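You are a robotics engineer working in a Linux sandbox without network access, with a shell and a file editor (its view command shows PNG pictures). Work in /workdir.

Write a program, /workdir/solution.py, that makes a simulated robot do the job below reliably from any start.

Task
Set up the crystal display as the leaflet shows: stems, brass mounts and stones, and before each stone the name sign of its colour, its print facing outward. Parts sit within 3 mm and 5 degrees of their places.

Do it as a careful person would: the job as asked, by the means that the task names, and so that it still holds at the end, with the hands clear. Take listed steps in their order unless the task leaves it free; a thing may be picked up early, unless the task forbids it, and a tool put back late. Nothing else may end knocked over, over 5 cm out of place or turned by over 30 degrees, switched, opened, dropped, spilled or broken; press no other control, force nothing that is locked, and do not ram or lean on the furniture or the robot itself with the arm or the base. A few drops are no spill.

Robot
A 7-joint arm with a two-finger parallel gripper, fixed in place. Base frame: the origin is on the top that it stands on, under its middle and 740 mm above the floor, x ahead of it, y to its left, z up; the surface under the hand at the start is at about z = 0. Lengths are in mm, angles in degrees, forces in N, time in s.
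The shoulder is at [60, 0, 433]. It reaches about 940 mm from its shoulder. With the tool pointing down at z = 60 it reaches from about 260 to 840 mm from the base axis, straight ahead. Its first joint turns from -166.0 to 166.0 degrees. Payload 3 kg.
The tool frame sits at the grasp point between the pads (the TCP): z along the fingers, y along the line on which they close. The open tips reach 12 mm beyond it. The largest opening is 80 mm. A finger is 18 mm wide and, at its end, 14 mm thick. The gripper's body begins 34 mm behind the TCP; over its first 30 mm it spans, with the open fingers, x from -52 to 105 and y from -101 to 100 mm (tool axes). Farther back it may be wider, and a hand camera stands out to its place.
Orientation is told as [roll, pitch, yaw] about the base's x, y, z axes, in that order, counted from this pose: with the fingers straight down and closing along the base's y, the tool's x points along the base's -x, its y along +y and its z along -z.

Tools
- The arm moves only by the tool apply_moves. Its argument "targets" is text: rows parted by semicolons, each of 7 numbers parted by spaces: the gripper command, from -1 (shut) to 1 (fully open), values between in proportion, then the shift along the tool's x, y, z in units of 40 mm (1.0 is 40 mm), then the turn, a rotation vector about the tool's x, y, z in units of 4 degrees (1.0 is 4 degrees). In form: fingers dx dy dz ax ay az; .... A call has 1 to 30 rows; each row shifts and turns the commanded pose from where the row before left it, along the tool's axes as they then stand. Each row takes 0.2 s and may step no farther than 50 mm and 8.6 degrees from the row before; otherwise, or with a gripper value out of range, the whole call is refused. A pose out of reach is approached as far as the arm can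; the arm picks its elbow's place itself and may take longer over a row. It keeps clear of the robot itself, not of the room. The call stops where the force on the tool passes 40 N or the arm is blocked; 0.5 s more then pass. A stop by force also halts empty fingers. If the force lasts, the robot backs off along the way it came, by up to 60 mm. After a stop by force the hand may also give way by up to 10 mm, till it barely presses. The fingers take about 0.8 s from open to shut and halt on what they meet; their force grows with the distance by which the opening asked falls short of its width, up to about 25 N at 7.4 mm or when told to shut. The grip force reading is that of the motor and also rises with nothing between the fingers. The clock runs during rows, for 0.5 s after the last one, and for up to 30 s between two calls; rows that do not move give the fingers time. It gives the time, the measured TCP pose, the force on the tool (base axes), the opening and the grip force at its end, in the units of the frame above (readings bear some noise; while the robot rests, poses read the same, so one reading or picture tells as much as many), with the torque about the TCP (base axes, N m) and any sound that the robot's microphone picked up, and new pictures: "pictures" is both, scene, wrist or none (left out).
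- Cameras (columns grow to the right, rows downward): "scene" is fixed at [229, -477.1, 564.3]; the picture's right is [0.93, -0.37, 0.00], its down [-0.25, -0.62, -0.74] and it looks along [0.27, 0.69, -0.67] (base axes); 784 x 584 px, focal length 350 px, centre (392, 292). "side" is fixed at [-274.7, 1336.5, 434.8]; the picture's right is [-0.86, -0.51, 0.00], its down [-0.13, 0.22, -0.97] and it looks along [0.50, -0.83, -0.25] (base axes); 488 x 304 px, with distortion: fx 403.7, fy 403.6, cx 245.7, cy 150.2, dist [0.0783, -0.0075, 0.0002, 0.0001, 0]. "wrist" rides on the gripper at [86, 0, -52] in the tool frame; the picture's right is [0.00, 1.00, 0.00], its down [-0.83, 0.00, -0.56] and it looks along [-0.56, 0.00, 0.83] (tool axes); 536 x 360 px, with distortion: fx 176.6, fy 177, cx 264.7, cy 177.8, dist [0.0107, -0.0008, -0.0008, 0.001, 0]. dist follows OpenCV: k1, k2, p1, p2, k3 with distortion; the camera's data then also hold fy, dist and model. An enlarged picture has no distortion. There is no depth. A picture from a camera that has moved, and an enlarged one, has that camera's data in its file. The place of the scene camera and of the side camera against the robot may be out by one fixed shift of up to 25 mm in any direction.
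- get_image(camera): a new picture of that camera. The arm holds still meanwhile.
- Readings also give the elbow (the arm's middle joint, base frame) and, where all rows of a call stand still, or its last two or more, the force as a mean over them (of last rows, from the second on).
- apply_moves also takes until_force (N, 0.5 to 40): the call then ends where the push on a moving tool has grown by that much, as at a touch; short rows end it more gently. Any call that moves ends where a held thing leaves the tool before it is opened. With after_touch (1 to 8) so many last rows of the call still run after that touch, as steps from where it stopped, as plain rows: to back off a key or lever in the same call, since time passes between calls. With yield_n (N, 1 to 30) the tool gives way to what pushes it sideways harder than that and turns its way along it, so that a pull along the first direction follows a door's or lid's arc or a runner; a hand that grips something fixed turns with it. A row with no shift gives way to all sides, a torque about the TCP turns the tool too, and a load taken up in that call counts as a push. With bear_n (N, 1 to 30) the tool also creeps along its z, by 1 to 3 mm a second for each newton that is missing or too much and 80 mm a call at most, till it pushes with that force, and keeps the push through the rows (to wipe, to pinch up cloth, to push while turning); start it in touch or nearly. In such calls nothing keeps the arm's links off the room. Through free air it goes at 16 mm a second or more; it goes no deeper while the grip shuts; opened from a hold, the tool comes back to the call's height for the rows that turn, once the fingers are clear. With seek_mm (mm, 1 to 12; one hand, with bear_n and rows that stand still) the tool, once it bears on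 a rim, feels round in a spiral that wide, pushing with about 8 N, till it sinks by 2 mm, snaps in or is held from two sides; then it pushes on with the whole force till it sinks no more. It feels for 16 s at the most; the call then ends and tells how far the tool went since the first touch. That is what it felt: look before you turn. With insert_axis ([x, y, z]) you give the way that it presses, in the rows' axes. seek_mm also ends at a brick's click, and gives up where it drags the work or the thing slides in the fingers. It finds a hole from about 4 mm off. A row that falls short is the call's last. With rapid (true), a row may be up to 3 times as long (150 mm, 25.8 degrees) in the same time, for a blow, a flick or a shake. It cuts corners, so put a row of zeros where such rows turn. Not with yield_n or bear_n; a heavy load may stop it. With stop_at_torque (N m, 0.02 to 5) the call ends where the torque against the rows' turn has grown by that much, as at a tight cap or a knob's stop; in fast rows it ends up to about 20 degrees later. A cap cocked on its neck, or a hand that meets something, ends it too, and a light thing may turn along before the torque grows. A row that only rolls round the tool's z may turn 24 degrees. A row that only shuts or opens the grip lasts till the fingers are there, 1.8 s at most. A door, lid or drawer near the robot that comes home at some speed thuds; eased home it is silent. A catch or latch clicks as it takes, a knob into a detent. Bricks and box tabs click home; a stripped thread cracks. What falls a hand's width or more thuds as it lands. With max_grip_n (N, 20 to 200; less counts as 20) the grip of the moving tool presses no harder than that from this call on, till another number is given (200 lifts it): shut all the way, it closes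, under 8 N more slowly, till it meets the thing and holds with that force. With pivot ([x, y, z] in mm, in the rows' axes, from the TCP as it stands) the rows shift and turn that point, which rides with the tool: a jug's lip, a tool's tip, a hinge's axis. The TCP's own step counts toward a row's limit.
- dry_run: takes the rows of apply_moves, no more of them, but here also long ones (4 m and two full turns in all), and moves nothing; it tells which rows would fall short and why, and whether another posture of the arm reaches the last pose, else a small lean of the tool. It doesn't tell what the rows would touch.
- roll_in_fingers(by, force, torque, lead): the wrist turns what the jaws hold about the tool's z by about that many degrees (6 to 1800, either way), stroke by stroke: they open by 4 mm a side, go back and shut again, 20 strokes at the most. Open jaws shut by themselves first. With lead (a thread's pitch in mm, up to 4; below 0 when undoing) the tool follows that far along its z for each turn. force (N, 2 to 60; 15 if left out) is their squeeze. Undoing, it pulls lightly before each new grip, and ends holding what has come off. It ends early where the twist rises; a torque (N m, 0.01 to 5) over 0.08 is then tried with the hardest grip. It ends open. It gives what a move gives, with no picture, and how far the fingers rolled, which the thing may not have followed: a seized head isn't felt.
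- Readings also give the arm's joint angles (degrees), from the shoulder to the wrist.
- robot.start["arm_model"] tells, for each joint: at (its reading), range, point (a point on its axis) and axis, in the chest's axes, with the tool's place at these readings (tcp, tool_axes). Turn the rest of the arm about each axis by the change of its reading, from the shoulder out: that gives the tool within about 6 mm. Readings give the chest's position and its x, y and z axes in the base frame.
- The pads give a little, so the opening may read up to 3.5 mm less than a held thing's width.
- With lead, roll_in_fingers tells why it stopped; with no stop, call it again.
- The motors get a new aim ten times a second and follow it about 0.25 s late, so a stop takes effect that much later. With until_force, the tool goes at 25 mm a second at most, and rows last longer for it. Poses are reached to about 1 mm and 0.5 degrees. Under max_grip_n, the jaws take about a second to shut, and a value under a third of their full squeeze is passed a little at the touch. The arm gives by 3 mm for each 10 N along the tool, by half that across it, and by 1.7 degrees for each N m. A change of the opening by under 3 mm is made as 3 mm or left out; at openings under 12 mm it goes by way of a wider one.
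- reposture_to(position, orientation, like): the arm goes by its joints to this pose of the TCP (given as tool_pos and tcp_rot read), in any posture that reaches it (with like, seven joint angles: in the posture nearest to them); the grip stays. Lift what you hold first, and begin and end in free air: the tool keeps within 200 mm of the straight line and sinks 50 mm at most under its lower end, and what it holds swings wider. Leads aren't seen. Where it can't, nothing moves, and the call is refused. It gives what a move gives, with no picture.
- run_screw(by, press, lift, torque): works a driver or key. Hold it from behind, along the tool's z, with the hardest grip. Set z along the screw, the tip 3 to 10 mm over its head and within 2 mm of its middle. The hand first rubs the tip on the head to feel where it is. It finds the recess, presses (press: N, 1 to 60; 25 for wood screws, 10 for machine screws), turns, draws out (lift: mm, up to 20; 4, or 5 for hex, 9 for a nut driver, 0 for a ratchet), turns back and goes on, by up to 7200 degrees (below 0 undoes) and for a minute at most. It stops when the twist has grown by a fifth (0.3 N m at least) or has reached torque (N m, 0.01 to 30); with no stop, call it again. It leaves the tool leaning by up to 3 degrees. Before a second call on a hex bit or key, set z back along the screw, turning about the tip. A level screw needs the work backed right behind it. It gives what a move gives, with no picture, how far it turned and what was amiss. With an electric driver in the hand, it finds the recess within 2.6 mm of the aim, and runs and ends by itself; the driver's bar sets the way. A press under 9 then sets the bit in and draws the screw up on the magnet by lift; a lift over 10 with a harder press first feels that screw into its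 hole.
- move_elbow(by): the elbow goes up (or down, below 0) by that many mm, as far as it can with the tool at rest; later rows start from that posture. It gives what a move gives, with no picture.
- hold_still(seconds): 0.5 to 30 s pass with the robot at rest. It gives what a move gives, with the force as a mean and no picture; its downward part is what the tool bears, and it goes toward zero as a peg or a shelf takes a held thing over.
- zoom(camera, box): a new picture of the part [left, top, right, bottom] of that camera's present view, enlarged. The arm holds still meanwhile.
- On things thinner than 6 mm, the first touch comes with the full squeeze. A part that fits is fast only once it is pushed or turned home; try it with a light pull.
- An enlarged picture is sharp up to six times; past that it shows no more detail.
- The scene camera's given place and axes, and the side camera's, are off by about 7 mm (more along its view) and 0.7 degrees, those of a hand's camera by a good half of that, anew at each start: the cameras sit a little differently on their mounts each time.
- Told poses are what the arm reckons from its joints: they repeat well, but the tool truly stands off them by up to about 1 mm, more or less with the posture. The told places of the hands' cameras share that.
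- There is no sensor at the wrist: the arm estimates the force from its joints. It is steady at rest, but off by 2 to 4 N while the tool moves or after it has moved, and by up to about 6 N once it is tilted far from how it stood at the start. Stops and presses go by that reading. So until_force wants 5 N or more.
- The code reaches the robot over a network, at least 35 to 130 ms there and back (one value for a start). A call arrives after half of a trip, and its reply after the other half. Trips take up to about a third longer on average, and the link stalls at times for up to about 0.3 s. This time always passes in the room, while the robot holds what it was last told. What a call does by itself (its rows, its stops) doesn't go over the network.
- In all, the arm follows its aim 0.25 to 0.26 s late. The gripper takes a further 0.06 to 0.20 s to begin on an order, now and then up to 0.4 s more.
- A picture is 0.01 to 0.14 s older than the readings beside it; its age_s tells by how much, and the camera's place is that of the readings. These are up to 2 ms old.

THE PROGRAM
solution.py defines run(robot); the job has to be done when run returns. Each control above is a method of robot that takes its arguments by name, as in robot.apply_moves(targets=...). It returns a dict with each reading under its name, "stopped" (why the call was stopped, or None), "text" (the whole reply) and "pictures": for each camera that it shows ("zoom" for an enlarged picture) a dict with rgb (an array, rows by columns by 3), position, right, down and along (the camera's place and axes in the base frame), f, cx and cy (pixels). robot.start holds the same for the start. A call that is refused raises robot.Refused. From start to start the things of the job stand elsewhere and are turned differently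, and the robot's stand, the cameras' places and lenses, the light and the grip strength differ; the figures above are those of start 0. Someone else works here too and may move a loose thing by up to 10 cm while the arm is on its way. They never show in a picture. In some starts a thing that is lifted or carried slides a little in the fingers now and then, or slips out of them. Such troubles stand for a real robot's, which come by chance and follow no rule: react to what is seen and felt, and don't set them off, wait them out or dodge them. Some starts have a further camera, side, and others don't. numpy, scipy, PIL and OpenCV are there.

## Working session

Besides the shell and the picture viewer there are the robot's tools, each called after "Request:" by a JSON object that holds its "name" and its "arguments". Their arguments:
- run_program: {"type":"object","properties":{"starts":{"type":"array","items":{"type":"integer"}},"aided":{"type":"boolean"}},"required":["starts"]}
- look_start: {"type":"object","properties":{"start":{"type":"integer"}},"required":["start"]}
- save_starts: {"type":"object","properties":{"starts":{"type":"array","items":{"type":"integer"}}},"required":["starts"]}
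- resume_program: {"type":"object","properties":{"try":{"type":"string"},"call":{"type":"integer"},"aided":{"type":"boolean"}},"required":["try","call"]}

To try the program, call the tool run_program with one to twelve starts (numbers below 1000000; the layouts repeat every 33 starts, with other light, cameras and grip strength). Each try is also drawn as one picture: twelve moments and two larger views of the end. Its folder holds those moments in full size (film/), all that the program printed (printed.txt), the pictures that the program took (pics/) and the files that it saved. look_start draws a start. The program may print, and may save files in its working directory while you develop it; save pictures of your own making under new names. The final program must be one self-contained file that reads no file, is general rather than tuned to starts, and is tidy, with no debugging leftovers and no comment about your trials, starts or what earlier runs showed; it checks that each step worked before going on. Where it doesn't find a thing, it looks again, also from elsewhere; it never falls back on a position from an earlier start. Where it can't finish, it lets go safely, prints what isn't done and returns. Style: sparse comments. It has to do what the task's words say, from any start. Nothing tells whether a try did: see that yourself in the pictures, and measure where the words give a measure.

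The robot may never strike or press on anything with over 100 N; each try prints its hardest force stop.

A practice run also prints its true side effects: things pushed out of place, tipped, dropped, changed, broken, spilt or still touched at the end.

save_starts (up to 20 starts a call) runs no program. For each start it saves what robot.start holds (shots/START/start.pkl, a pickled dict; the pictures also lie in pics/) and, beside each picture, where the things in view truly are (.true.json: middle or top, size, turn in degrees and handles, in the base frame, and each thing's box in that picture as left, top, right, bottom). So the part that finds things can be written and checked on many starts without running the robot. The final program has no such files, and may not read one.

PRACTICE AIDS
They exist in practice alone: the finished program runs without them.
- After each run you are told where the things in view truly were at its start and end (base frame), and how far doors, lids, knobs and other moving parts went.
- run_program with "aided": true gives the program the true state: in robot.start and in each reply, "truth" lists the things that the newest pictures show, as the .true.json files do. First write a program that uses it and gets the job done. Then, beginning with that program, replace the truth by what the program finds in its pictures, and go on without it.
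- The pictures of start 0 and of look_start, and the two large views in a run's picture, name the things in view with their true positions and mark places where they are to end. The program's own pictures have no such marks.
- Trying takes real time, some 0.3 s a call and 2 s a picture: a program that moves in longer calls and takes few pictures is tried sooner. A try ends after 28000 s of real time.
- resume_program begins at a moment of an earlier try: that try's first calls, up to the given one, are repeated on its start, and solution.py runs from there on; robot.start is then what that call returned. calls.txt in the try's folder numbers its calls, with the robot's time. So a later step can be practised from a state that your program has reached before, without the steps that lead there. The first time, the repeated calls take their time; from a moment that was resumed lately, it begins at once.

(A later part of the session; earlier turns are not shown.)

```bash
cd /workdir && cat src/80_build.py
```

```text
# ---------------------------------------------------------------- carrying parts

PADS = np.array([(x, 0, z) for x in (-8, -4, 0, 4, 8) for z in (-5, 3, 11)], float)
WEDGED = [pose(side * (25 - SIGN.depth / np.tan(np.radians(tilt))) * Y, turn(X, side * tilt)) @ pose(25 * side * Y)
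          for side in (1, -1) for tilt in (14, 27)]


def next_try(tried, spread):
    """The likeliest offset of a seat, given those at which the part did not go in."""
    spots = np.stack(np.meshgrid(*[np.linspace(-3, 3, 25)] * 2), -1).reshape(-1, 2)
    belief = np.exp(-0.5 * ((spots / spread) ** 2).sum(1))
    for spot in tried:
        belief *= 1 - 0.97 * np.exp(-(np.linalg.norm(spots - spot, axis=1) / 0.8) ** 6)
    return spots[belief.argmax()]


class Handler(Surveyor):
    """Takes parts up and sets them down."""

    def source(self, part):
        load, blocks = balls_of(part.shape, part.T), self.scene.blocks(part)
        lifts = np.arange(0, 40.0, 2)
        clear = hand_gaps([pose(z * Z) for z in lifts], load, blocks) > 1
        return Site(self.scene, part, part.T, max(lifts[clear.argmax()] + 6, 11), 7.0, avoid=self.failed)

    def target(self, part, holder, seat):
        T = holder.T @ seat if holder else seat
        depth = holder.shape.height - seat[2, 3] if holder else 0.0
        return Site(self.scene, part, T, depth + HOVER, 4.0, T[:3, 3] + depth * Z, self.failed)

    def plan(self, part, holder, seat):
        """The best transfer; if either end of a fallen part will do for its top, it is left with the better one."""
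        plans, either = [], (part.kind.name == 'stem' or part.unread) and lean_of(part.T) > 40
        for T in [part.T] + [part.T @ part.shape.over(X)] * bool(either):
            part.T = T
            plans.append((plan_transfer(self.source(part), self.target(part, holder, seat), self.arm.q), T))
        plan, part.T = min(plans, key=lambda p: p[0].cost if p[0] else np.inf)
        return plan

    def avoid(self, visit):
        """Makes a tool pose that did not work less welcome, or rules it out if the arm fell short of it."""
        self.failed.append((visit.at, np.inf if self.arm.short else 4.0))

    def locate(self, part, spread):
        view = self.arm.look(np.r_[part.points + spread, part.points - spread], 1.3)
        if part.holder:
            self.check_seat(part.root, view)
            found, overlap = self.measure(part, [view]), 0.0
        else:
            found = self.refit(part, [view], (spread, spread, spread))
            overlap = overlap_of(part.shape, found.T, [Backdrop(self.scene, view, part)])
        if found.score > FOUND or convincing(found.score, overlap):
            part.T = found.T
        elif found.seen > 0.3:
            raise Missing(part)

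    def grasp(self, part, plan):
        arm, visit, planned = self.arm, plan.take, part.T
        arm.open_to(plan.grip.width + 14)
        self.travel(visit.q_empty)
        view = arm.look()
        if any([self.miss(view), self.notice(view)]):
            raise Trouble('things have been moved')
        for T, spread, step in ((visit.empty[0], 6, 20), (visit.at, 3, 3.5)):
            self.locate(part, spread)
            goal = part.T @ inv(planned) @ T
            if part.kind.round and lean_of(planned) < 30:
                goal = shifted(T, apply(part.T - planned, plan.grip.spot))
            if not arm.slide(goal, step, until_force=10) and arm.miss(goal) > 2.5:
                self.avoid(visit)
                arm.slide(visit.empty[0])
                arm.slide(visit.empty[1])
                raise Missing(part) if not part.holder else Trouble('the hand met something at the %s' % part)
        arm.settle(goal, 0.6, 2)
        tips = apply(arm.T, frame(-9, 9, 0, 0, 12))[:, 2].min() - part.points[:, 2].min()
        if 0 < tips < 3.5 and lean_of(planned) > 30:
            arm.slide(shifted(arm.T, (0.2 - tips) * Z), step=1)
        arm.open_to(0)
        self.grip, held = plan.grip, inv(arm.T) @ part.T
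        if not self.gripping():
            self.avoid(visit)
            self.let_go(visit)
            raise Missing(part) if not part.holder else Trouble('the fingers missed the %s' % part)
        return self.squared(held, plan.held)

    @staticmethod
    def squared(held, planned):
        """The pads centre a part between them and turn it to their faces."""
        spin = rotvec(held[:3, :3] @ planned[:3, :3].T)
        if abs(spin).max() > 8:
            spin = np.zeros(3)
        return pose([held[0, 3], planned[1, 3], held[2, 3]], turn(Y, spin[1]) @ planned[:3, :3])

    def let_go(self, visit):
        arm = self.arm
        self.part = None
        arm.open_to(max(arm.opening, self.grip.width) + 8)
        offset = arm.T[:3, 3] - visit.at[:3, 3]
        for T in visit.empty:
            arm.slide(pose(T[:3, 3] + offset, arm.T[:3, :3]))

    def take(self, part, plan):
        arm, visit = self.arm, plan.take
        self.held = self.taken = self.grasp(part, plan)
        self.meant = plan.held
        offset = arm.T[:3, 3] - visit.at[:3, 3]
        for T in visit.loaded:
            arm.slide(pose(T[:3, 3] + offset, arm.T[:3, :3]), step=10, until_force=25)
            if not self.gripping():
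                arm.open_to(0)
            if arm.opening < min(3.0, self.grip.width / 2):
                self.avoid(visit)
                arm.slide(shifted(visit.loaded[-1], offset), until_force=15)
                if not part.holder:
                    raise Missing(part)
                self.locate(part, 3)
                raise Trouble('the %s stayed behind' % part)
        part.holder = part.seat = None
        self.part = part

    def hold_in(self, views):
        """Measures how the part lies in the fingers; tells whether it seems to have slid or swung."""
        shape, tool = self.part.shape, self.arm.T
        for view in views:
            view.carry(tool @ inv(view.tool))
        down = unit(np.cross(np.cross(tool[:3, 1], -Z), tool[:3, 1]))
        pads = pose(tool[:3, 3], np.stack([np.cross(tool[:3, 1], down), tool[:3, 1], down], 1))

        def refined(T):
            return fit(shape, T, views, ways_in(tool, T, range(6)), (2, 1, 2, 1, 2, 2), (),
                       (0.5, 0.4, 0.6, 0.4, 0.7, 1), True)

        def merit(found):
            pinched = min(b.moved(found.T).distance(apply(tool, PADS)).min() for b in shape.blocks) < 0
            return (found.score - 0.2) * np.sqrt(found.length) * pinched

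        best = kept = refined(tool @ self.taken)
        starts = [(4, 0), (13, 0), (22, 0), (31, 0), (3, 10), (3, -10), (4, 22), (4, -22), (16, 15), (16, -15)]
        for sag, swing in starts[:1 if kept.score > 0.72 else None]:
            T = pads @ pose(sag * Z, turn(Y, swing)) @ inv(pads) @ tool @ self.taken
            aside = 1 + sag / 15 + 3 * bool(swing)
            found = refined(fit(shape, T, views, ways_in(pads, T, [0, 1, 2, 4]), (aside, 0.7, 5.5, 7), (),
                                (aside / 7, 0.4, 3, 3), True).T)
            if found.score > kept.score + 0.1 and merit(found) > merit(best):
                best = found
        self.held, self.part.T = inv(tool) @ best.T, best.T
        return best is not kept

    def looks_aside(self):
        """Pictures of the held part against two other backgrounds."""
        arm, start, views = self.arm, self.arm.T, []
        blocks = self.scene.blocks(self.part) + self.scene.room
        for side, rise in ((1, 0.4), (-1, 1.6)):
            way = moved(start, np.outer(np.arange(0, 13, 2), side * start[:3, 1] + rise * Z))
            gap = free_gaps(way, self.balls(), blocks)
            arm.slide(way[(np.minimum.accumulate(gap) >= min(gap[0], 3)).sum() - 1], until_force=8)
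            self.check_grip()
            views.append(arm.look(np.r_[self.part.points, apply(arm.T @ self.taken, self.part.shape.points)], 1.5))
            arm.slide(start, until_force=8)
        return views

    def gauge(self, mouth):
        """Measures a held sign that is seen edge-on, after a touch beside its slot; tells whether it has swung."""
        arm, blocks = self.arm, self.scene.blocks(self.part, *self.scene.things[1:])
        sides = moved(mouth, np.outer((8, -8), unit(mouth[:3, 1] * [1, 1, 0])))
        beside = sides[free_gaps(sides, self.balls(), blocks).argmax()]
        touched = self.dab(shifted(beside, HOVER * Z), mouth[2, 3] - 12) is not None and arm.stopped
        sag = (arm.T - mouth)[2, 3] if touched else 0.0
        arm.slide(shifted(arm.T, 14 * Z), step=5)
        views = self.looks_aside() + [arm.look(apply(arm.T @ self.held, SIGN.shape.points) - sag * Z, 1.6)]
        for view in views:
            view.carry(arm.T @ inv(view.tool))
        T = fit_corners(arm.T @ self.held, views, arm.T[:3, 3], sag)
        self.part.T = fit(SIGN.shape, T, views, FREE[:4], (1, 1, 1, 1), (), (0.4, 0.5, 0.3, 0.3), True).T
        self.held = self.taken = inv(arm.T) @ self.part.T
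        return lean_of(self.part.T) > 3.5

    def check_seat(self, holder, view):
        """Measures where the holder stands, which may lean in its own seat."""
        root = holder.root
        found = fit(root.shape, root.T, [view], FREE[[0, 1, 2, 5]], (3, 3, 2, 1), self.scene.blocks(root))
        if found.score < FOUND and found.seen > 0.12:
            self.find_again(root)
            raise Trouble('the base or a rack has been moved')
        root.T = found.T
        if holder is not root:
            found = self.measure(holder, [view])
            if found.score < FOUND - 0.1 and found.seen > 0.3:
                raise Missing(holder)
            holder.T = found.T

    def measure(self, part, views):
        """The fit of a seated part; from one view it is taken to be upright unless it clearly leans."""
        shape, home, single = part.shape, part.home, len(views) == 1
        blocks = self.scene.blocks(part, *[p for p in self.scene.parts if p.holder is part and p is self.part])
        level = fit(shape, home, views, FREE[:3], (2, 2, 1), blocks, (0.6, 0.6, 0.2))
        if single and level.score > 0.62:
            return level
        if part.kind is SIGN:
            play = 8 if part.holder is self.scene.base else 14
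            found = fit(shape, home, views, FREE[[0, 1, 2, 4]], (play / 12, 1.2, 0.6, play), blocks, (0.3, 0.5, 0.2, 4))
        else:
            foot = pose(home[:3, 3] * [1, 1, 0] + 22 * Z)
            T = fit(shape, home, views, ways_in(foot, home, [3, 4]), (5, 5), blocks).T
            found = fit(shape, T, views, FREE, (2, 2, 2, 4, 4, 4), blocks, (1, 1, 1, 2, 2, 2))
            ray = views[0].eye - apply(found.T, shape.middle)
            sunk = max(0.0, apply(home - found.T, shape.middle)[2]) * single
            found = found._replace(T=shifted(found.T, sunk * ray / ray[2]))
        return found if found.score > level.score + (0.12 if single else -0.05 * (part.kind is SIGN)) else level

    def line_up(self, holder, seat, doubt):
        """Brings the part to just over its seat."""
        arm, part, asides = self.arm, self.part, []
        for _ in range(4):
            site = self.target(part, holder, seat)
            visit = site.visit(self.grip, self.held, arm.q)
            if not visit and abs(apply(self.held - self.meant, part.shape.points)).max() < 2.5:
                visit = site.visit(self.grip, self.meant, arm.q)
            if not visit:
                raise Trouble('the %s sits too awkwardly in the fingers' % part)
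            self.travel(visit.q_loaded)
            for last in (False, True):
                view = arm.look(np.r_[apply(arm.T @ self.held, part.shape.points), site.seat + ring(35, 0, 8),
                                      [site.seat * [1, 1, 0] + BASE_TOP * Z]])
                if not self.grip.edge_on and ((doubt and not asides) or self.hold_in(asides + [view])):
                    asides = self.looks_aside()
                    if self.hold_in(asides):
                        self.taken = self.held
                        if holder:
                            break
                if holder:
                    self.check_seat(holder, view)
                if last or not holder:
                    return visit
                goal = shifted(site.T @ upright(0, 0, 0, visit.turn) @ inv(self.held),
                               site.rise * Z + self.target(part, holder, seat).seat - site.seat)
                arm.slide(goal, step=10, until_force=8)
                self.check_grip()
        raise Trouble('the %s keeps sliding in the fingers' % part)

    def dab(self, aim, floor):
        """Lowers the part from a pose till it meets something or the tool is down at the floor."""
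        arm = self.arm
        if not arm.slide(aim, step=6, until_force=8) and arm.miss(aim) > 3:
            return None
        arm.settle(aim)
        start = arm.T
        arm.slide(shifted(start, (floor - start[2, 3]) * Z), step=0.6, until_force=6)
        self.check_grip()
        return start

    def feel_in(self, mouth, home, tries):
        """Dabs the part down around where its seat should be, till it goes home."""
        arm, tried, rim = self.arm, [], mouth[2, 3]
        across = unit(np.cross(Z, mouth[:3, 1]))
        axes = np.stack([across, np.cross(Z, across)])
        if self.grip.perches and self.dab(shifted(mouth, 5 * across + 3 * Z), rim - 4) is not None:
            rim = arm.T[2, 3] + 0.3
            arm.slide(shifted(arm.T, 2.5 * Z), step=2.5)
        for _ in range(tries):
            aim = shifted(mouth, next_try(tried, (1.1, 0.7)) @ axes + (rim + 2 - mouth[2, 3]) * Z)
            start = self.dab(aim, rim - 3.5)
            if start is None or (arm.short and rim - arm.T[2, 3] < 2.5):
                break
            tried.append(axes @ (start - mouth)[:3, 3])
            if rim - arm.T[2, 3] > 1.6:
                rim = max(rim - 1.2, arm.T[2, 3] + 1)
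                if self.push_home(home):
                    return home[2, 3] - arm.T[2, 3] < 4.5
            arm.slide(shifted(arm.T, max(rim + 2 - arm.T[2, 3], 2) * Z), step=2.5)
        return False

    def aims(self, holder, seat, visit):
        """The tool's poses with the part at the mouth of its seat and home in it."""
        home = (holder.home @ seat if holder else seat) @ upright(0, 0, 0, visit.turn) @ inv(self.held)
        return shifted(home, self.target(self.part, holder, seat).seat - (home @ self.held)[:3, 3]), home

    def put(self, holder, seat):
        arm, part = self.arm, self.part
        part.trials += 1
        for tries in (3, 4, 7) if self.grip.edge_on else (6, 14):
            for _ in range(3):
                visit = self.line_up(holder, seat, tries > 6)
                if not (holder and self.grip.edge_on and self.gauge(self.aims(holder, seat, visit)[0])):
                    break
            mouth, home = self.aims(holder, seat, visit)
            if not holder:
                arm.slide(shifted(home, 10 * Z), step=6, until_force=8)
                arm.slide(shifted(home, -20 * Z), step=1.5, until_force=6)
                break
            if self.feel_in(mouth, home, tries):
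                break
            self.avoid(visit)
            arm.slide(shifted(mouth, HOVER * Z), step=6)
        else:
            raise Trouble('the %s does not go in' % part)
        self.check_grip()
        arm.slide(shifted(arm.T, 0.5 * Z))
        part.holder, part.seat, part.local, part.trials = holder, seat if holder else None, seat, 0
        self.let_go(visit)
        if lean_of(seat) > 30:
            self.forget(part)
        elif not holder:
            self.locate(part, 8)
        else:
            self.confirm(part, [arm.look(part.points, 1.6)])

    def push_home(self, home):
        """Lowers the part in its seat; tells whether it went down without jamming."""
        arm, drop, start = self.arm, self.grip.drop, self.arm.T
        floor = home[2, 3] + (2 if drop else -6)
        for force in (7, 15):
            arm.slide(shifted(arm.T, (floor - arm.T[2, 3]) * Z), step=0.6, until_force=force)
            off = (home - arm.T)[:3, 3]
            jammed = arm.stopped and -off[2] > 2.5 + drop * self.grip.perches
            if jammed and arm.miss(start) < 2:
                break
            if np.hypot(*off[:2]) > 1.5:
                arm.slide(shifted(arm.T, off * [1, 1, 0] * (1 - 0.8 / np.hypot(*off[:2])) + 0.5 * Z), step=1.5)
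            if not jammed:
                return True
        return False

    def sits(self, part, views):
        """Whether the views show a part in its seat, rather than askew or riding high; None if they don't show it."""
        shape, blocks = part.shape, self.scene.blocks(part)
        proof = found = self.measure(part, views)
        if part.kind is SIGN:
            views = [v for v in views if abs(unit(part.middle - v.eye) @ part.T[:3, 0]) > 0.22] or views
        if part.kind.name != 'stone':
            low = fit(shape, found.T, views, FREE[:3], (2, 2, 1), blocks, (0.6, 0.6, 0.2), True)
            proof = low if part.kind is SIGN else found
            starts = [pose(6 * Z)] + WEDGED * bool(part.kind is SIGN and low.score < FOUND)
            high = max((fit(shape, part.home @ T, views, FREE[:5], (2, 2, 4, 12, 6), blocks, (0.6, 1, 3, 8, 3), True)
                        for T in starts), key=lambda f: f.score)
            raised = apply(high.T - part.home, shape.middle)[2] > 1.8
            if raised and high.score > max(low.score + 0.06, FOUND) and high.seen > 0.3:
                part.T = high.T
                return False
        if proof.score < FOUND or proof.seen < 0.3:
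            return None
        part.T = found.T
        off = apply(found.T - part.home, shape.middle)
        play = 3.8 if len(views) > 1 and abs(off[2]) < 1.2 else 2.4
        return part.kind is SIGN or (np.linalg.norm(off) < play and lean_of(found.T) < 3.5)

    def view_again(self, parts, views):
        """Adds a slanting view of some seated parts, unlike the others, which are brought into line with it."""
        root, before = parts[0].root, parts[0].root.T
        pts = np.concatenate([np.r_[p.points, p.middle * [1, 1, 0] + ring(50, root.shape.height, 8)] for p in parts])
        fronts = [side * p.T[:3, 0] for p in parts if p.kind is SIGN for side in (-1, 1)[:2 - p.unread]]
        aslant = facing(*fronts) if fronts else lambda sight: 6 * shortfall(angle(sight, -Z), 40)
        novel = unlike([pts.mean(0) - v.eye for v in views])
        view = self.see(pts, 240, lambda sight: aslant(sight) + novel(sight))
        self.check_seat(root, view)
        for other in views:
            other.carry(root.T @ inv(before))
        views.append(view)

    def confirm(self, part, views):
        """Makes sure of a seated part, with further views if need be; a sign seen edge-on looks like its slot."""
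        colour, verdict = part.colour, None
        for more in range(4):
            if more:
                self.view_again([part], views)
            if len(views) > (part.kind is SIGN):
                verdict = self.sits(part, views[-3:])
            if verdict and more and part.kind is SIGN:
                self.read_sign(part, views[-1:])
                verdict = np.trace(part.T[:3, :3].T @ part.home[:3, :3]) > 0 and part.colour == colour
                if part.unread and (more == 1 or not verdict):
                    continue
                if not verdict:
                    break
            if verdict:
                return
        if verdict is None:
            raise Missing(part)
        part.seat = part.local
        raise Askew(part)

    def straighten(self, sign):
        """Stands a sign upright that leans in its slot."""
        gain = 1.2
        for allowed in (1.2, 1.5, 1.7, 1.9, 1.9, 1.9):
            sway = sign.sway
            plan = np.linalg.norm(sway) > allowed and plan_righting(self.scene, sign, gain, self.arm.q, self.rng)
            if plan:
                self.stroke(sign, plan)
                self.confirm(sign, [])
                gain = 0.4 * gain if sign.sway @ sway < 0 else min(1.6 * gain, 1.2)

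    def nudge(self, shift, force):
        """Moves a gripped part sideways in its seat; tells how far the hand went."""
        arm, start = self.arm, self.arm.T
        for share in (0.5, 1):
            arm.slide(shifted(start, share * shift), step=0.7, until_force=force)
        arm.settle(shifted(start, shift), 0.4, 3)
        return (arm.T - start)[:3, 3] * [1, 1, 0]

    def centre(self, stone):
        """Sets a stone in anew, a little to the other side, as long as its weight bends the column off its place."""
        arm, aim = self.arm, np.zeros(3)
        for allowed in (1.5, 1.6, 1.8, 2.0, 2.3):
            here = self.source(stone)
            plan = np.linalg.norm(stone.offset) > allowed and plan_transfer(here, here, arm.q)
            if not plan:
                return
            held = self.grasp(stone, plan)
            aim = 0.8 * aim - min(0.3 * np.linalg.norm(stone.offset), 0.8) * unit(stone.offset)
            stone.T = arm.T @ held
            self.nudge(aim - stone.offset + 3 * Z, 10)
            arm.slide(shifted(arm.T, -3 * Z), step=0.6, until_force=6)
            self.let_go(plan.take)
            self.confirm(stone, [arm.look(stone.points, 1.6)])

    def drag(self, handle, shift):
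        """Pulls the base or the sign rack along by a sign that stands in it."""
        holder, plan = handle.holder, self.plan_drag(handle, shift)
        if not plan:
            raise Trouble('found no way to move the base or a rack')
        self.grasp(handle, plan)
        went = self.nudge(shift, 35)
        self.let_go(plan.leave)
        holder.T, holder.drift = shifted(holder.T, went), holder.drift + went
        self.see_rack(holder, 45, lambda: along(-Z, 50))

    def stroke(self, part, plan):
        """Sets the shut fingers, or the rod in them, at a part and moves it along."""
        arm, (first, over, *_), way = self.arm, plan.way_in, plan.way_in
        arm.open_to(0)
        self.travel(plan.q)
        reached = list(itertools.takewhile(lambda T: arm.slide(T, until_force=8), way[-2:0:-1]))
        if len(reached) == len(way) - 2:
            arm.settle(over, 0.5, 3)
            arm.slide(shifted(first, -7 * plan.pressing * Z), step=1.5, until_force=6)
        if arm.miss(first) < 8:
            begin, way = arm.T, plan.way_out
            arm.slide(shifted(begin, -1.8 * plan.pressing * Z), step=1)
            goal = shifted(arm.T, (way[0] - first + begin - arm.T)[:3, 3] * [1, 1, 0])
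            if arm.slide(goal, step=4, until_force=12) and part.holder:
                arm.settle(goal, 0.4, 3)
            part.T = shifted(part.T, (arm.T - begin)[:3, 3])
            arm.slide(shifted(arm.T, 4 * Z), step=2)
            way = pose((arm.T - way[0])[:3, 3] * [1, 1, 0]) @ way[1:]
        else:
            way = way[-1 - len(reached):]
        for T in way:
            arm.slide(T, until_force=15)

    def push(self, part, far=False):
        """Moves a loose part that can't be gripped toward the open; tells whether there was a way."""
        for pressing in (True,) if part.kind.slim else (False, True):
            plan = plan_push(self.scene, part, self.arm.q, self.rng, far, pressing)
            if plan:
                self.stroke(part, plan)
                self.forget(part)
                return True
        return False

    def plan_drag(self, handle, shift):
        source = self.source(handle)
        with self.scene.supposing({handle.holder: shifted(handle.holder.T, shift)}):
            return plan_transfer(source, self.source(handle), self.arm.q)
```

```bash
cd /workdir && grep -n -E 'pink (name )?sign' runs/047_start211/printed.txt | cut -c1-170 | sed -n 1,70p; tail -40 runs/047_start211/printed.txt | grep . | cut -c1-200
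```

```text
259:TAKE pink sign [365. -20.  11.] cost 2.4 (90, 28, 4, 0, 0, (0, 0), 0.0, 0.0) tilt 10/9 lean 0 t=357
268:      truth pink name sign [364. -21.  45.] yaw -112.0 tilt 0
270:      truth pink name sign [363. -21. 115.] yaw -112.0 tilt 0
272:PUT pink sign [245.5 332.9  23.1] on block t=376
273:      truth pink name sign [379. 123. 112.] yaw -102.0 tilt 2
274:TESTDROP pink sign [378. 126. 124.]
276:      truth pink name sign [351. 104.   2.] yaw -102.0 tilt 89
282:Trouble: the pink sign is not where it was
283:FORGET pink sign [373. 136. 111.] t=383
287:READ pink sign read lean 90 front [-0.  0. -1.]
289:RESCUE pink sign real 354
290:TAKE pink sign [369. 102.   2.] cost 6.1 (180, 28, 50, 2.5, 0.0, (0, 0), 0.0, 0.0) tilt 5/5 lean 89 t=396
298:      truth pink name sign [351. 105.  40.] yaw -102.0 tilt 90
299:TILT pink name sign 90 t=419
301:      truth pink name sign [351. 107. 101.] yaw -102.0 tilt 90
303:PUT pink sign [ 61.8 398.2  16. ] on mat t=422
304:      truth pink name sign [255. 289.  99.] yaw -57.0 tilt 90
305:      truth pink name sign [ 60. 382.  98.] yaw -12.0 tilt 90
309:HOLD [75] pink sign [29.  -0.6  8.9] err [-1.4 -0.6 -0.2] lean 89/90
310:      truth pink name sign [ 61. 382.  26.] yaw -12.0 tilt 91
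312:      truth pink name sign [ 62. 382.   2.] yaw -12.0 tilt 90
318:FORGET pink sign [ 62. 398.  16.] t=438
322:READ pink sign read lean 90 front [ 0.  0. -1.]
324:TAKE pink sign [ 58. 367.   2.] cost 11.6 (180, 28, 50, 6, 0.0, (0, 12), 9, 0.0) tilt 44/45 lean 89 t=453
333:      truth pink name sign [ 62. 382.  13.] yaw -12.0 tilt 90
335:      truth pink name sign [ 61. 382.  94.] yaw -12.0 tilt 90
337:PUT pink sign [245.5 332.9  23.1] on block t=479
338:      truth pink name sign [157. 372. 144.] yaw 39.0 tilt 121
339:      truth pink name sign [253. 344. 191.] yaw 90.0 tilt 179
340:      truth pink name sign [247. 333. 110.] yaw 90.0 tilt 180
344:HOLD [83] pink sign [15.7 -0.5 34.9] err [-1.1  0.3  0.4] lean 0/180
346:      truth pink name sign [246. 332.  71.] yaw 90.0 tilt 180
351:HOLD [84] pink sign [15.7 -0.7 34.8] err [-0.2  1.   0.5] lean 0/180
353:      truth pink name sign [251. 332.  51.] yaw 90.0 tilt 180
362:      truth pink name sign [247. 332.  51.] yaw 90.0 tilt 180
369:      truth pink name sign [246. 332.  45.] yaw 90.0 tilt 180
374:FEEL pink sign True [-0.23 -0.16 -6.26] toolx [0.7 0. ] pecks 1
376:      truth pink name sign [246. 332.  40.] yaw 90.0 tilt 180
377:TILT pink name sign 180 t=508
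386:SITS pink sign [ 0.17 -0.51  0.09] lean 0.8 sway 0.5 [85, 86] err [-0.2 -0.2 -0.1] lean 1/180
388:  read pink sign read lean 179 front [-1. -0. -0.]
389:Trouble: the pink sign sits askew
390:RESCUE pink sign real 447
391:DIG pink sign real 450
392:RESCUE pink sign real 450
393:DIG pink sign real 453
394:RESCUE pink sign real 453
395:DIG pink sign real 456
443:RESCUE pink sign real 490
444:DIG pink sign real 493
445:RESCUE pink sign real 493
446:DIG pink sign real 496
447:RESCUE pink sign real 496
448:DIG pink sign real 500
2114:RESCUE pink sign real 2052
2115:DIG pink sign real 2054
2116:RESCUE pink sign real 2054
2117:DIG pink sign real 2057
2118:RESCUE pink sign real 2057
2119:DIG pink sign real 2060
2203:RESCUE pink sign real 2331
2204:DIG pink sign real 2334
2205:RESCUE pink sign real 2334
2206:DIG pink sign real 2337
2207:RESCUE pink sign real 2338
2208:DIG pink sign real 2341
2274:RESCUE pink sign real 2589
2275:DIG pink sign real 2592
2276:RESCUE pink sign real 2592
2277:DIG pink sign real 2594
```

```bash
cd /workdir && cat src/70_job.py
```

```text
# ---------------------------------------------------------------- looking over the table

class Trouble(Exception):
    """A step did not work as planned."""


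class Mishap(Trouble):
    what = ''

    def __init__(self, part):
        super().__init__('the %s %s' % (part, self.what))
        self.part = part


class Missing(Mishap):
    what = 'is not where it was'


class Askew(Mishap):
    what = 'sits askew'


FOUND = 0.45
SURVEY = np.array([0, -34, 0, 142, 0, 82, 0.0])
LETTERED = 0.2


def convincing(score, overlap):
    """Whether a part is there, by the score of its edges and the overlap of its outline."""
    return score * overlap > 0.25 and (score > FOUND or overlap > 0.8)


class Surveyor:
    """Moves the wrist camera about and keeps the scene up to date."""

    def __init__(self, robot):
        self.arm = Arm(robot)
        self.scene, self.views, self.rng = None, [], np.random.default_rng(0)
        self.part = self.grip = self.held = self.taken = self.meant = None
        self.last_seen, self.lost, self.failed = {}, [], []

    def balls(self):
        balls = hand_balls(self.arm.opening)
        return np.r_[balls, balls_of(self.part.shape, self.held)] if self.part else balls

    def gripping(self):
        return -min(3.8, self.grip.width / 2) < self.arm.opening - self.grip.width < 2.5

    def check_grip(self):
        part = self.part
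        if part:
            part.T = self.arm.T @ self.held
            if not self.gripping():
                self.arm.open_to(0)
            if self.arm.opening < min(3.0, self.grip.width / 2):
                self.part = None
                raise Missing(part)

    def follow(self, way):
        for a, b in zip(way, way[1:]):
            for q in np.linspace(a, b, int(np.ceil((abs(b - a) / [45, 35, 45, 35, 50, 50, 120]).max())) + 1)[1:]:
                there = self.arm.hop(q)
                self.check_grip()
                if not there or np.linalg.norm(link_frames([q, self.arm.q])[0][:, 3:5].T @ [1, -1], axis=0).max() > 45:
                    return False
        return True

    def travel(self, q):
        arm = self.arm
        for _ in range(10):
            blocks = self.scene.blocks(self.part) + self.scene.room
            way = Router(self.balls(), blocks, [self.scene.low]).route(arm.q, q)
            if way and self.follow(way):
                return
            if arm.stopped:
                raise Trouble('stopped on the way: %s' % arm.stopped)
            if not way and (arm.T[2, 3] > 300 or not arm.slide(shifted(arm.T, 30 * Z), until_force=15)):
                break
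        if arm.miss(tool_pose(q)) > 6:
            raise Trouble('found no way')

    def see(self, pts, distance=260.0, wish=along(-Z, 70), stay=0.0, border=1.15):
        """A picture of some points, wide if no border is given; the arm stays if it sees them from near enough."""
        eye = self.arm.T @ CAMERA
        c = apply(inv(eye), pts)
        near = [b.moved(self.arm.T).grown(4) for b in hand_blocks(self.arm.opening)] + STAND
        inner = (pts + 3 * pts.mean(0)) / 4
        if not ((abs(c[:, :2]) < c[:, 2:] * [1.4, 0.95]).all() and np.linalg.norm(c, axis=1).mean() < stay
                and not any(b.hides(eye[:3, 3], pts).any() for b in near)
                and not any(b.grown(6).hides(eye[:3, 3], inner).any() for b in self.scene.blocks())):
            q = plan_view(self.scene, pts, distance, self.arm.q, self.balls(), wish)
            if q is None:
                raise Trouble('found no place to look from')
            self.travel(q)
        return self.arm.look(pts if border else None, border)

    def sweep(self, near=None, known=(), reach=540.0, nooks=False):
        """Wide pictures of what the known views don't show of the mat, those near a point first."""
        scene = self.scene
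        pts = mat_grid(scene.table, 10, 35.0, 25).reshape(-1, 3)
        for thing in scene.things[1:] if nooks else ():
            x, y, _ = thing.shape.blocks[0].half
            rim = apply(thing.T, frame(-x - 6, x + 6, -y - 6, y + 6, 6))
            top = level_grid(thing.T, (10 - x, x), (10 - y, y), thing.shape.height + 5, 30.0)
            pts = np.r_[pts, top.reshape(-1, 3), np.linspace(rim, np.roll(rim, 1, 0), 8, False).reshape(-1, 3)]
        pts = pts[np.min([b.distance(pts) for b in scene.blocks()], 0) > (4 if nooks else 25)]
        pts = pts[(apply(inv(scene.leaflet.T), pts)[:, 0] < 0) | (abs(apply(inv(scene.leaflet.T), pts)[:, 1]) > 230)]
        pts = pts[PLATE.grown(-55 * nooks * (X + Y)).distance(pts + 75 * Z) > 0]
        apart = np.linalg.norm(pts[:, None] - pts, axis=-1)

        def hidden(view):
            return ~view.sees(pts, scene.blocks()) | (np.linalg.norm(pts - view.eye, axis=1) > reach)

        todo, tries = np.all([np.ones(len(pts), bool)] + [hidden(v) for v in known], 0), np.zeros(len(pts))
        while todo.any():
            crowd = (apart < 110) @ todo.astype(int)
            merit = crowd if near is None else 4 * np.minimum(crowd, 15) - np.linalg.norm(pts - near, axis=1)
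            k = np.where(todo, merit, -np.inf).argmax()
            if near is None and crowd[k] < 8:
                return
            patch = pts[todo & (apart[k] < 110)]
            tries += apart[k] < 60
            todo &= tries < 1 + nooks
            try:
                view = self.see(patch, 290 if nooks else 340, border=None)
            except Trouble:
                continue
            todo &= hidden(view)
            yield view

    def survey(self):
        arm = self.arm
        heading = np.degrees(np.arctan2(*(arm.T[:3, 3] - SHOULDER)[1::-1]))
        arm.hop(np.r_[heading, SURVEY[1:]])
        for heading in np.linspace(-90, 90, 7)[::1 if heading < 0 else -1]:
            if arm.hop(np.r_[heading, SURVEY[1:]]):
                self.views.append(arm.look())
        self.scene = Scene(self.views)

    def calibrate(self):
        base = self.scene.base
        views = [self.see(base.points, far, along(base.T[:3, :3] @ way))
                 for far, way in ((260, (1, 0, -1.2)), (300, (0, 1, -3)), (240, (-1, 0, -2)), (300, (0, -1, -1.2)))]
        for spread in ((12, 12, 8, 3), (2, 2, 2, 1)):
            fits = [fit(BASE, base.T, [v], FREE[[0, 1, 2, 5]], spread, STAND) for v in views]
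            good = [k for k, f in enumerate(fits) if f.score > 0.45]
            if len(good) < 3:
                raise Trouble('the base is not where it seemed')
            self.arm.error, base.T = calibrate([views[k] for k in good], [fits[k].T for k in good],
                                               self.arm.error, STAND)
            for view in self.views + views:
                view.mount(self.arm.error)
        self.views += list(self.sweep(known=self.views + views, reach=800.0))
        self.scene = Scene(self.views + views)
        self.scene.base.T = base.T

    def refit(self, thing, views, spread, blocks=None):
        blocks = self.scene.blocks(thing) if blocks is None else blocks
        return fit(thing.shape, thing.T, views, level_ways(thing.shape, thing.T), spread, blocks)

    def find_again(self, thing):
        """Looks for a rack or the base that is not where it seemed."""
        scene, views = self.scene, []
        for view in self.sweep(thing.middle):
            views.append(view)
            found = find_block(thing.shape, views, scene.table, scene.mat, scene.blocks(thing, *scene.parts))
            if found.score > 0.62 and found.seen > 0.6:
                flip = thing.shape is not BASE and found.T[:3, 0] @ thing.T[:3, 0] < 0
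                thing.T = found.T @ upright(0, 0, 0, 180 * flip)
                return
        raise Trouble('a rack or the base was not found')

    def see_rack(self, rack, height, wish):
        for again in (False, True):
            if again:
                self.find_again(rack)
            view = self.see(np.r_[rack.points, rack.points + (height - rack.shape.height) * Z], 300, wish())
            found = self.refit(rack, [view], (10, 10, 4))
            if found.score > 0.5:
                rack.T = found.T
                return view
        raise Trouble('a rack was not found')

    def count_stems(self):
        rack = self.scene.stem_rack

        def wish():
            return along(rack.T[:3, 0] * np.sign(rack.T[:3, 0] @ (rack.middle - SHOULDER)) - 1.2 * Z, 25)

        view = self.see_rack(rack, 135, wish)
        merits = np.zeros((len(STEM_SEATS), len(STEM_LENGTHS)))
        for (i, seat), (length, kind) in itertools.product(enumerate(STEM_SEATS), STEMS.items()):
            found = fit(kind.shape, rack.T @ seat, [view], FREE[[0, 1, 3, 4]], (1, 1, 1, 1), rack.blocks)
            merits[i, np.equal(STEM_LENGTHS, length)] = (found.score - 0.4) * (length - 15)
        for i, k in zip(*optimize.linear_sum_assignment(-merits)):
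            kind = STEMS[STEM_LENGTHS[k]]
            self.scene.parts.append(Thing(kind.shape, STEM_SEATS[i], kind, holder=rack))

    def count_signs(self):
        rack = self.scene.sign_rack
        if rack.T[:3, 0] @ self.scene.table[:3, 0] < 0:
            rack.T = rack.T @ upright(0, 0, 0, 180)
        signs = [Thing(SIGN.shape, seat, SIGN, holder=rack) for seat in SIGN_SEATS]
        self.scene.parts += signs
        view = self.see_rack(rack, 45, lambda: facing(-rack.T[:3, 0]))
        misses = []
        for sign in signs:
            miss = self.print_misses(sign, view)
            for _ in range(2):
                if miss is None:
                    miss = self.print_misses(sign, self.see(sign.points, 250, facing(-sign.T[:3, 0])))
                if miss is None:
                    sign.local = sign.seat = sign.seat @ upright(0, 0, 0, 180)
            sign.unread = miss is None
            misses.append(np.zeros(len(TINTS)) if sign.unread else miss)
        for i, k in zip(*optimize.linear_sum_assignment(misses)):
            signs[i].colour = list(TINTS)[k]

    def band(self, sign, view, low, high):
        """The colours of a band across a sign's front, if the view shows it."""
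        y, z = np.meshgrid(np.linspace(-19.5, 19.5, 27), np.linspace(low, high, 15))
        pts = apply(sign.T, np.c_[np.full(y.size, -2), y.ravel(), z.ravel()])
        pts = pts[view.sees(pts, self.scene.blocks(sign))]
        return view.colours(pts) if len(pts) > 100 and unit(sign.middle - view.eye) @ sign.T[:3, 0] > 0.22 else None

    def lettering(self, sign, view):
        """How strongly light and dark alternate where a sign's name should be."""
        bands = [self.band(sign, view, z, z + 5) for z in (17, 19.5, 22)]
        ripples = [abs(np.diff(np.log(rgb.sum(1) + 40), 2)) for rgb in bands if rgb is not None]
        return max((np.percentile(ripple, 70) for ripple in ripples), default=0.0)

    def print_misses(self, sign, view):
        """How far the ground colour of a sign's front is from that of each print, or None if no print shows."""
        rgb = self.band(sign, view, 14, 30)
        if rgb is None:
            return None
        r, g, b = np.log((rgb + 6) / (self.scene.mat + 6)).T
        misses = ((np.median([r - b, 2 * g - r - b], 1) - list(TINTS.values())) ** 2).sum(1)
        return misses if misses[:-1].min() < 0.08 or self.lettering(sign, view) > LETTERED else None

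    def read_sign(self, sign, views):
        """Turns a sign's pose over to where the views show its name; an unread one is taken to face away."""
        readings = []
        for T in [sign.T] + [sign.T @ SIGN.shape.over(axis) for axis in (Z, X, Y)]:
            sign.T = T
            readings.append(max(((self.lettering(sign, v), v, T) for v in views), key=lambda r: r[0]))
        lettering, view, sign.T = max(readings, key=lambda r: r[0])
        misses = self.print_misses(sign, view)
        if lettering > LETTERED and misses is not None:
            others = [p.colour for p in self.scene.parts if p.kind is SIGN and p is not sign]
            sign.colour = min((miss, c) for miss, c in zip(misses, TINTS) if c not in others)[1]
            sign.unread = False
        else:
            sign.T = min(readings if sign.unread else readings[:1], key=lambda r: r[0])[2]

    def read_leaflet(self):
        leaflet = self.scene.leaflet
        lower = frame(0, SHEET_HEIGHT / 2, -SHEET_WIDTH / 2, SHEET_WIDTH / 2, 0)
        for far, aside in ((330, 0), (300, 0.4), (300, -0.4), (420, 0)):
            view = self.see(apply(leaflet.T @ SHEET, lower), far, along(leaflet.T[:3, :3] @ [1, aside, -0.9], 25))
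            leaflet.T = self.refit(leaflet, [view], (12, 12, 2)).T
            design = read_design(view, leaflet.T)
            if design:
                return design
        raise Trouble('the leaflet could not be read')

    def forget(self, part):
        for thing in [p for p in self.scene.parts if p.rests_on(part)]:
            self.last_seen[thing.kind.name, thing.colour] = thing.middle
            self.lost.append((thing.kind, thing.colour))
            self.scene.parts.remove(thing)

    def twin(self, thing):
        twins = [p for p in self.scene.parts if p.kind is thing.kind and p.colour and p.colour == thing.colour]
        return twins[0] if twins else None

    def notice(self, view):
        """Adds the upright mounts and stones that a view shows unaccounted for; tells whether there were any."""
        scene, news = self.scene, False
        for blob in [b for b in Backdrop(scene, view).blobs() if b.grain < 2.5][:6]:
            score, thing = scene.explain(blob, [view])
            if score < 0.42 or any(np.linalg.norm(p.middle - thing.middle) < 15 for p in scene.parts):
                continue
            twin = self.twin(thing)
            if twin:
                if twin.holder or twin is self.part or self.shown(twin, view):
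                    continue
                scene.parts.remove(twin)
            scene.parts.append(thing)
            news = True
        return news

    def shown(self, part, view):
        """Whether a wide view shows something in a loose part's place, or None if that is out of its sight."""
        pts = (part.points[::3] + part.middle) / 2
        if not view.sees(pts, [b.grown(3) for b in self.scene.blocks(part)]).all():
            return None
        return bool((stands_out(view.colours(pts), self.scene.mat_in(view)) > 0.5).mean() >= 0.25)

    def miss(self, view):
        """Forgets the loose parts nearby that a wide view doesn't show in their places."""
        scene, count = self.scene, len(self.scene.parts)
        for part in [p for p in scene.parts if not p.holder and np.linalg.norm(p.middle - view.eye) < 330]:
            if self.shown(part, view) is False:
                self.forget(part)
        return len(scene.parts) < count

    def gather(self, views):
        """Takes a closer look at whatever stands on the mat unaccounted for."""
        scene, spots = self.scene, []
        for blob in sorted((b for v in views for b in Backdrop(scene, v).blobs()), key=lambda b: b.grain):
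            spot = blob.view.on_level(blob.uv, 22)[0]
            if all(np.linalg.norm(spot - s) > 35 for _, s in spots):
                score, thing = scene.explain(blob, views)
                if score > 0.12:
                    spots.append((score, thing.middle))
        for _, spot in sorted(spots, key=lambda s: (s[0] < 0.28, np.arctan2(s[1][1], s[1][0]))):
            if self.scene.missing() and all(np.linalg.norm(p.middle - spot) > 25 for p in scene.parts):
                self.notice(self.see(spot + corners(box((-45, -45, -25), (45, 45, 40))), 330, stay=600))

    def identify(self, spot, wanted):
        """Looks at a spot from three sides and adds the wanted part that is there, however it lies."""
        scene, backdrops = self.scene, []
        border = 1 + max(kind.shape.radius for kind, _ in wanted) / 22
        for _ in range(3):
            wish = unlike([spot - b.view.eye for b in backdrops])
            backdrops.append(Backdrop(scene, self.see(spot + ring(25, 0, 8), 230, wish, border=border)))
        found = [(scene.pose_of(kind, spot, backdrops), kind, colour) for kind, colour in wanted]
        (score, overlap, T), kind, colour = max(found, key=lambda f: f[0][0] * f[0][1])
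        thing = Thing(kind.shape, T, kind, colour)
        known = any(b.distance(thing.middle) < 1 for p in scene.parts if p.kind is kind for b in p.blocks)
        if convincing(score, overlap) and not known:
            if kind is SIGN:
                self.read_sign(thing, [b.view for b in backdrops])
            scene.parts.append(thing)

    def search(self, kind, colour):
        """Looks for a part, from where it was last seen outward; tells whether it turned up."""
        before, spots = self.scene.missing().count((kind, colour)), []
        near = self.last_seen.get((kind.name, colour), self.scene.base.middle) * [1, 1, 0]
        for view in self.sweep(near, reach=420.0, nooks=True):
            self.miss(view)
            for blob in Backdrop(self.scene, view).blobs(on_wood=True)[:4]:
                wanted = [w for k, w in enumerate(self.scene.missing())
                          if may_be(*w, blob.colour) and w not in self.scene.missing()[:k]]
                if wanted and blob.grain < 3 and all(np.linalg.norm(blob.spot - s) > 25 for s in spots):
                    spots.append(blob.spot)
                    with contextlib.suppress(Trouble):
                        self.identify(blob.spot, wanted)
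                if self.scene.missing().count((kind, colour)) < before:
                    return True
        return False

    def recover(self):
        """Looks for what has just gone astray, which may lie in the way."""
        while self.lost and not self.part:
            wanted = self.lost.pop()
            if wanted in self.scene.missing():
                self.search(*wanted)

    def take_stock(self):
        self.survey()
        self.calibrate()
        self.count_stems()
        design = self.read_leaflet()
        self.count_signs()
        self.gather(self.views)
        for view in self.sweep(self.scene.base.middle, self.views) if self.scene.missing() else ():
            self.gather([view])
            if not self.scene.missing():
                break
        self.lost = self.scene.missing()
        self.recover()
        return design
```

```bash
cd /workdir && for s in 211 212 213 214 215 216; do echo == $s; grep -E '^(EVAL|Not done|Traceback)' runs/047_start$s/printed.txt | cut -c1-200; done; for s in 213 215 216; do echo == $s; grep -n -i -E 'stop.*[0-9][0-9] N|force on the tool' runs/047_start$s/printed.txt runs/047_start$s/calls.txt | cut -c1-220 | head -8; done; cat dev/log.py | head -40
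```

```text
== 211
Not done: pink sign
Not done: pink stone
EVAL 16 worst 1.9 [('short brass stem', [-1.2, -0.7, 0.3], 180), ('pink name sign', [0.3, -0.3, 0.3], 180)]
== 212
EVAL 16 worst 2.4 [('brass mount', [-1.9, 0.1, -1.5], 0)]
== 213
EVAL 16 worst 2.1 OK
== 214
EVAL 16 worst 2.7 [('purple amethyst stone', [-1.4, -1.3, -1.8], 0), ('medium brass stem', [-0.3, -0.6, -0.6], 180)]
== 215
EVAL 16 worst 2.7 [('purple amethyst stone', [1.8, -1.3, -1.4], 0)]
== 216
EVAL 16 worst 1.5 [('medium brass stem', [1.0, 0.8, 0.7], 180)]
== 213
runs/047_start213/printed.txt:98:   slide [  0.09  -0.27 -30.91] {'until_force': 6} miss [-0.79  0.17  6.61] F [-0.8 -1.4  1.5] w 33.0 stopped in row 19: the force on the tool changed by as much as was asked; the command
runs/047_start213/printed.txt:146:   slide [ 0.    0.   -6.43] {'until_force': 6} miss [-0.6   0.3   2.63] F [-0.7 -1.8  0.3] w 49.0 stopped in row 9: the force on the tool changed by as much as was asked; the commanded 
runs/047_start213/printed.txt:149:   slide [ 0.    0.   -5.13] {'until_force': 6} miss [ 0.3  -0.3   2.43] F [ 0.8 -1.8  0.6] w 49.0 stopped in row 9: the force on the tool changed by as much as was asked; the commanded 
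runs/047_start213/printed.txt:154:   slide [ 0.    0.   -5.33] {'until_force': 6} miss [0.   0.1  3.43] F [-1.   0.  -0.4] w 49.0 stopped in row 5: the force on the tool changed by as much as was asked; the commanded pos
runs/047_start213/printed.txt:158:   slide [ 0.    0.   -5.93] {'until_force': 6} miss [-0.1   0.2   3.23] F [ 1.3 -0.7 -1.4] w 49.0 stopped in row 7: the force on the tool changed by as much as was asked; the commanded 
runs/047_start213/printed.txt:161:   slide [ 0.    0.   -5.23] {'until_force': 6} miss [0.   0.   3.33] F [ 0.2 -0.4 -0.4] w 49.0 stopped in row 6: the force on the tool changed by as much as was asked; the commanded pos
runs/047_start213/printed.txt:165:   slide [ 0.    0.   -5.83] {'until_force': 6} miss [-0.4   0.1   2.53] F [-0.1  0.  -0.7] w 49.0 stopped in row 9: the force on the tool changed by as much as was asked; the commanded 
runs/047_start213/printed.txt:210:   slide [ 0.    0.   -5.53] {'until_force': 6} miss [0.   0.2  2.93] F [-0.4  0.1 -0.8] w 49.0 stopped in row 7: the force on the tool changed by as much as was asked; the commanded pos
== 215
runs/047_start215/printed.txt:71:   slide [  0.     0.   -34.26] {'until_force': 6} miss [ 0.7  -0.2  10.86] F [ 1.6  1.7 -1.3] w 3.8 stopped in row 23: the force on the tool changed by as much as was asked; the commande
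runs/047_start215/printed.txt:89:   slide [  0.     0.   -11.87] {'until_force': 7} miss [ 0.   -0.1   5.37] F [ 1.2  0.  -2.3] w 3.8 stopped in row 12: the force on the tool changed by as much as was asked; the commande
runs/047_start215/printed.txt:136:   slide [ -0.01   0.27 -12.78] {'until_force': 6} miss [-0.29 -0.07  6.98] F [0.1 1.4 0.3] w 0.0 stopped in row 7: the force on the tool changed by as much as was asked; the commanded p
runs/047_start215/printed.txt:196:   slide [  0.5    0.67 -29.56] {'until_force': 6} miss [-0.7   1.03  6.36] F [ 1.2  0.1 -1.4] w 33.6 stopped in row 19: the force on the tool changed by as much as was asked; the comman
runs/047_start215/printed.txt:248:   slide [ -0.55  -0.09 -29.26] {'until_force': 6} miss [-0.85  0.49  5.86] F [ 1.6 -0.3  0.8] w 49.0 stopped in row 19: the force on the tool changed by as much as was asked; the comman
runs/047_start215/printed.txt:296:   slide [ -0.43   0.03 -29.63] {'until_force': 6} miss [0.23 0.47 5.83] F [ 1.9 -0.8 -1.2] w 49.0 stopped in row 19: the force on the tool changed by as much as was asked; the commanded
runs/047_start215/printed.txt:347:   slide [  0.39   0.08 -29.92] {'until_force': 6} miss [0.51 0.32 6.52] F [ 1.4  1.6 -0.7] w 49.0 stopped in row 18: the force on the tool changed by as much as was asked; the commanded
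runs/047_start215/printed.txt:399:   slide [  0.     0.   -12.31] {'until_force': 7} miss [ 0.   -0.2   5.81] F [ 0.9 -2.9  3.1] w 49.0 stopped in row 16: the force on the tool changed by as much as was asked; the comman
== 216
runs/047_start216/printed.txt:74:   slide [  0.     0.   -33.54] {'until_force': 6} miss [-0.5   0.3  11.44] F [ 0.2 -0.1  0.2] w 4.0 stopped in row 21: the force on the tool changed by as much as was asked; the commande
runs/047_start216/printed.txt:95:   slide [  0.     0.   -11.47] {'until_force': 7} miss [-0.3  -0.1   6.37] F [ 0.4 -0.8 -1. ] w 4.0 stopped in row 11: the force on the tool changed by as much as was asked; the commande
runs/047_start216/printed.txt:176:   slide [ 0.    0.   -6.97] {'until_force': 6} miss [-0.1   0.1   3.87] F [ 0.3  0.6 -0.1] w 49.1 stopped in row 7: the force on the tool changed by as much as was asked; the commanded 
runs/047_start216/printed.txt:219:   slide [  0.     0.   -33.87] {'until_force': 6} miss [-0.5   0.6  11.77] F [ 1.5  0.2 -0.6] w 4.0 stopped in row 24: the force on the tool changed by as much as was asked; the command
runs/047_start216/printed.txt:232:   slide [  0.     0.   -11.56] {'until_force': 7} miss [-0.3   0.2   5.96] F [ 0.4  1.1 -1.5] w 4.0 stopped in row 12: the force on the tool changed by as much as was asked; the command
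runs/047_start216/printed.txt:269:   slide [  0.     0.   -34.21] {'until_force': 6} miss [ 0.5  -1.2  11.71] F [-0.3 -1.8 -1.1] w 4.0 stopped in row 21: the force on the tool changed by as much as was asked; the command
runs/047_start216/printed.txt:285:   slide [  0.     0.   -12.08] {'until_force': 7} miss [0.   0.   5.68] F [ 0.  -1.7  5.2] w 4.0 stopped in row 15: the force on the tool changed by as much as was asked; the commanded 
runs/047_start216/printed.txt:325:   slide [  0.     0.   -33.96] {'until_force': 6} miss [ 0.4  -0.1  11.76] F [-0.4  0.7 -3. ] w 4.0 stopped in row 22: the force on the tool changed by as much as was asked; the command


import pickle,time,traceback,sys
np.set_printoptions(suppress=True,precision=2,linewidth=160)
_read=Arm.read
def read(self,reply): self.reply=reply;self.force=np.array(reply['ft_force'],float);_read(self,reply)
Arm.read=read
_look=Arm.look;SHOTS=[];IDENTS=[];FITS=[];T0=time.time()
def look(self,around=None,border=1.15):
    v=_look(self,around,border);v.n=len(SHOTS);d=v.__dict__.copy();del d['smooth'];d['rgb']=cv2.imencode('.png',v.rgb)[1] if v.n<0 else v.rgb;d['truth']=list(LAST);SHOTS.append(('',d));return v
Arm.look=look
SHAPES={id(BASE):'BASE',id(STEM_RACK):'STEM_RACK',id(SIGN_RACK):'SIGN_RACK',id(LEAFLET):'LEAFLET',id(SIGN.shape):'SIGN.shape',id(MOUNT.shape):'MOUNT.shape'}
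SHAPES.update({id(k.shape):'STEMS[%d].shape'%n for n,k in STEMS.items()});SHAPES.update({id(k.shape):'STONES["%s"].shape'%n for n,k in STONES.items()})
_fit=fit
def fit(shape,T,views,ways,spread,blocks=(),trust=None,lengthwise=False):
    f=_fit(shape,T,views,ways,spread,blocks,trust,lengthwise);who=sys._getframe(1).f_code.co_name
    if who in('refit','refined'): who=sys._getframe(2).f_code.co_name
    if who[0]!='<' and who not in('explain','count_stems','find_block','pose_of'):
        v=views[-1];name=SHAPES.get(id(shape),'?')
        FITS.append((v.n,who,name,T,f.T,np.array(ways),spread,trust,list(map(tuple,blocks)),v.T))
        A=v.tool[:3,:3].T if 'hold' in who else np.eye(3)
        print('   fit#%d %s %s score %.2f seen %.2f d'%(v.n,who,name[:14],f.score,f.seen),A@(apply(f.T,shape.middle)-apply(T,shape.middle)),A@rotvec(f.T[:3,:3]@T[:3,:3].T))
    return f
_slide=Arm.slide
def slide(self,goal,step=20.0,rest=0,**o):
    a=self.T;r=_slide(self,goal,step,rest,**o)
    print('   slide',goal[:3,3]-a[:3,3],o or '','miss',self.T[:3,3]-goal[:3,3],'F',self.force.round(1),'w %.1f'%self.opening,self.stopped or '',self.reply.get('sound') or '')
    return r
Arm.slide=slide
_hop=Arm.hop
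def hop(self,q):
    if not hasattr(self.robot,'_rp'):
        rp=self.robot._rp=self.robot.reposture_to
        def wrapped(**k):
            try: return rp(**k)
            except Exception as e: print('   REFUSED',e,self.q.round(),np.round(k['like']),np.round(k['position']),np.round(k['orientation']));raise
        self.robot.reposture_to=wrapped
    r=_hop(self,q)
    if not r or abs(self.q-q).max()>10: print('   hop',r,(self.q-q).round(),self.stopped)
    return r
```

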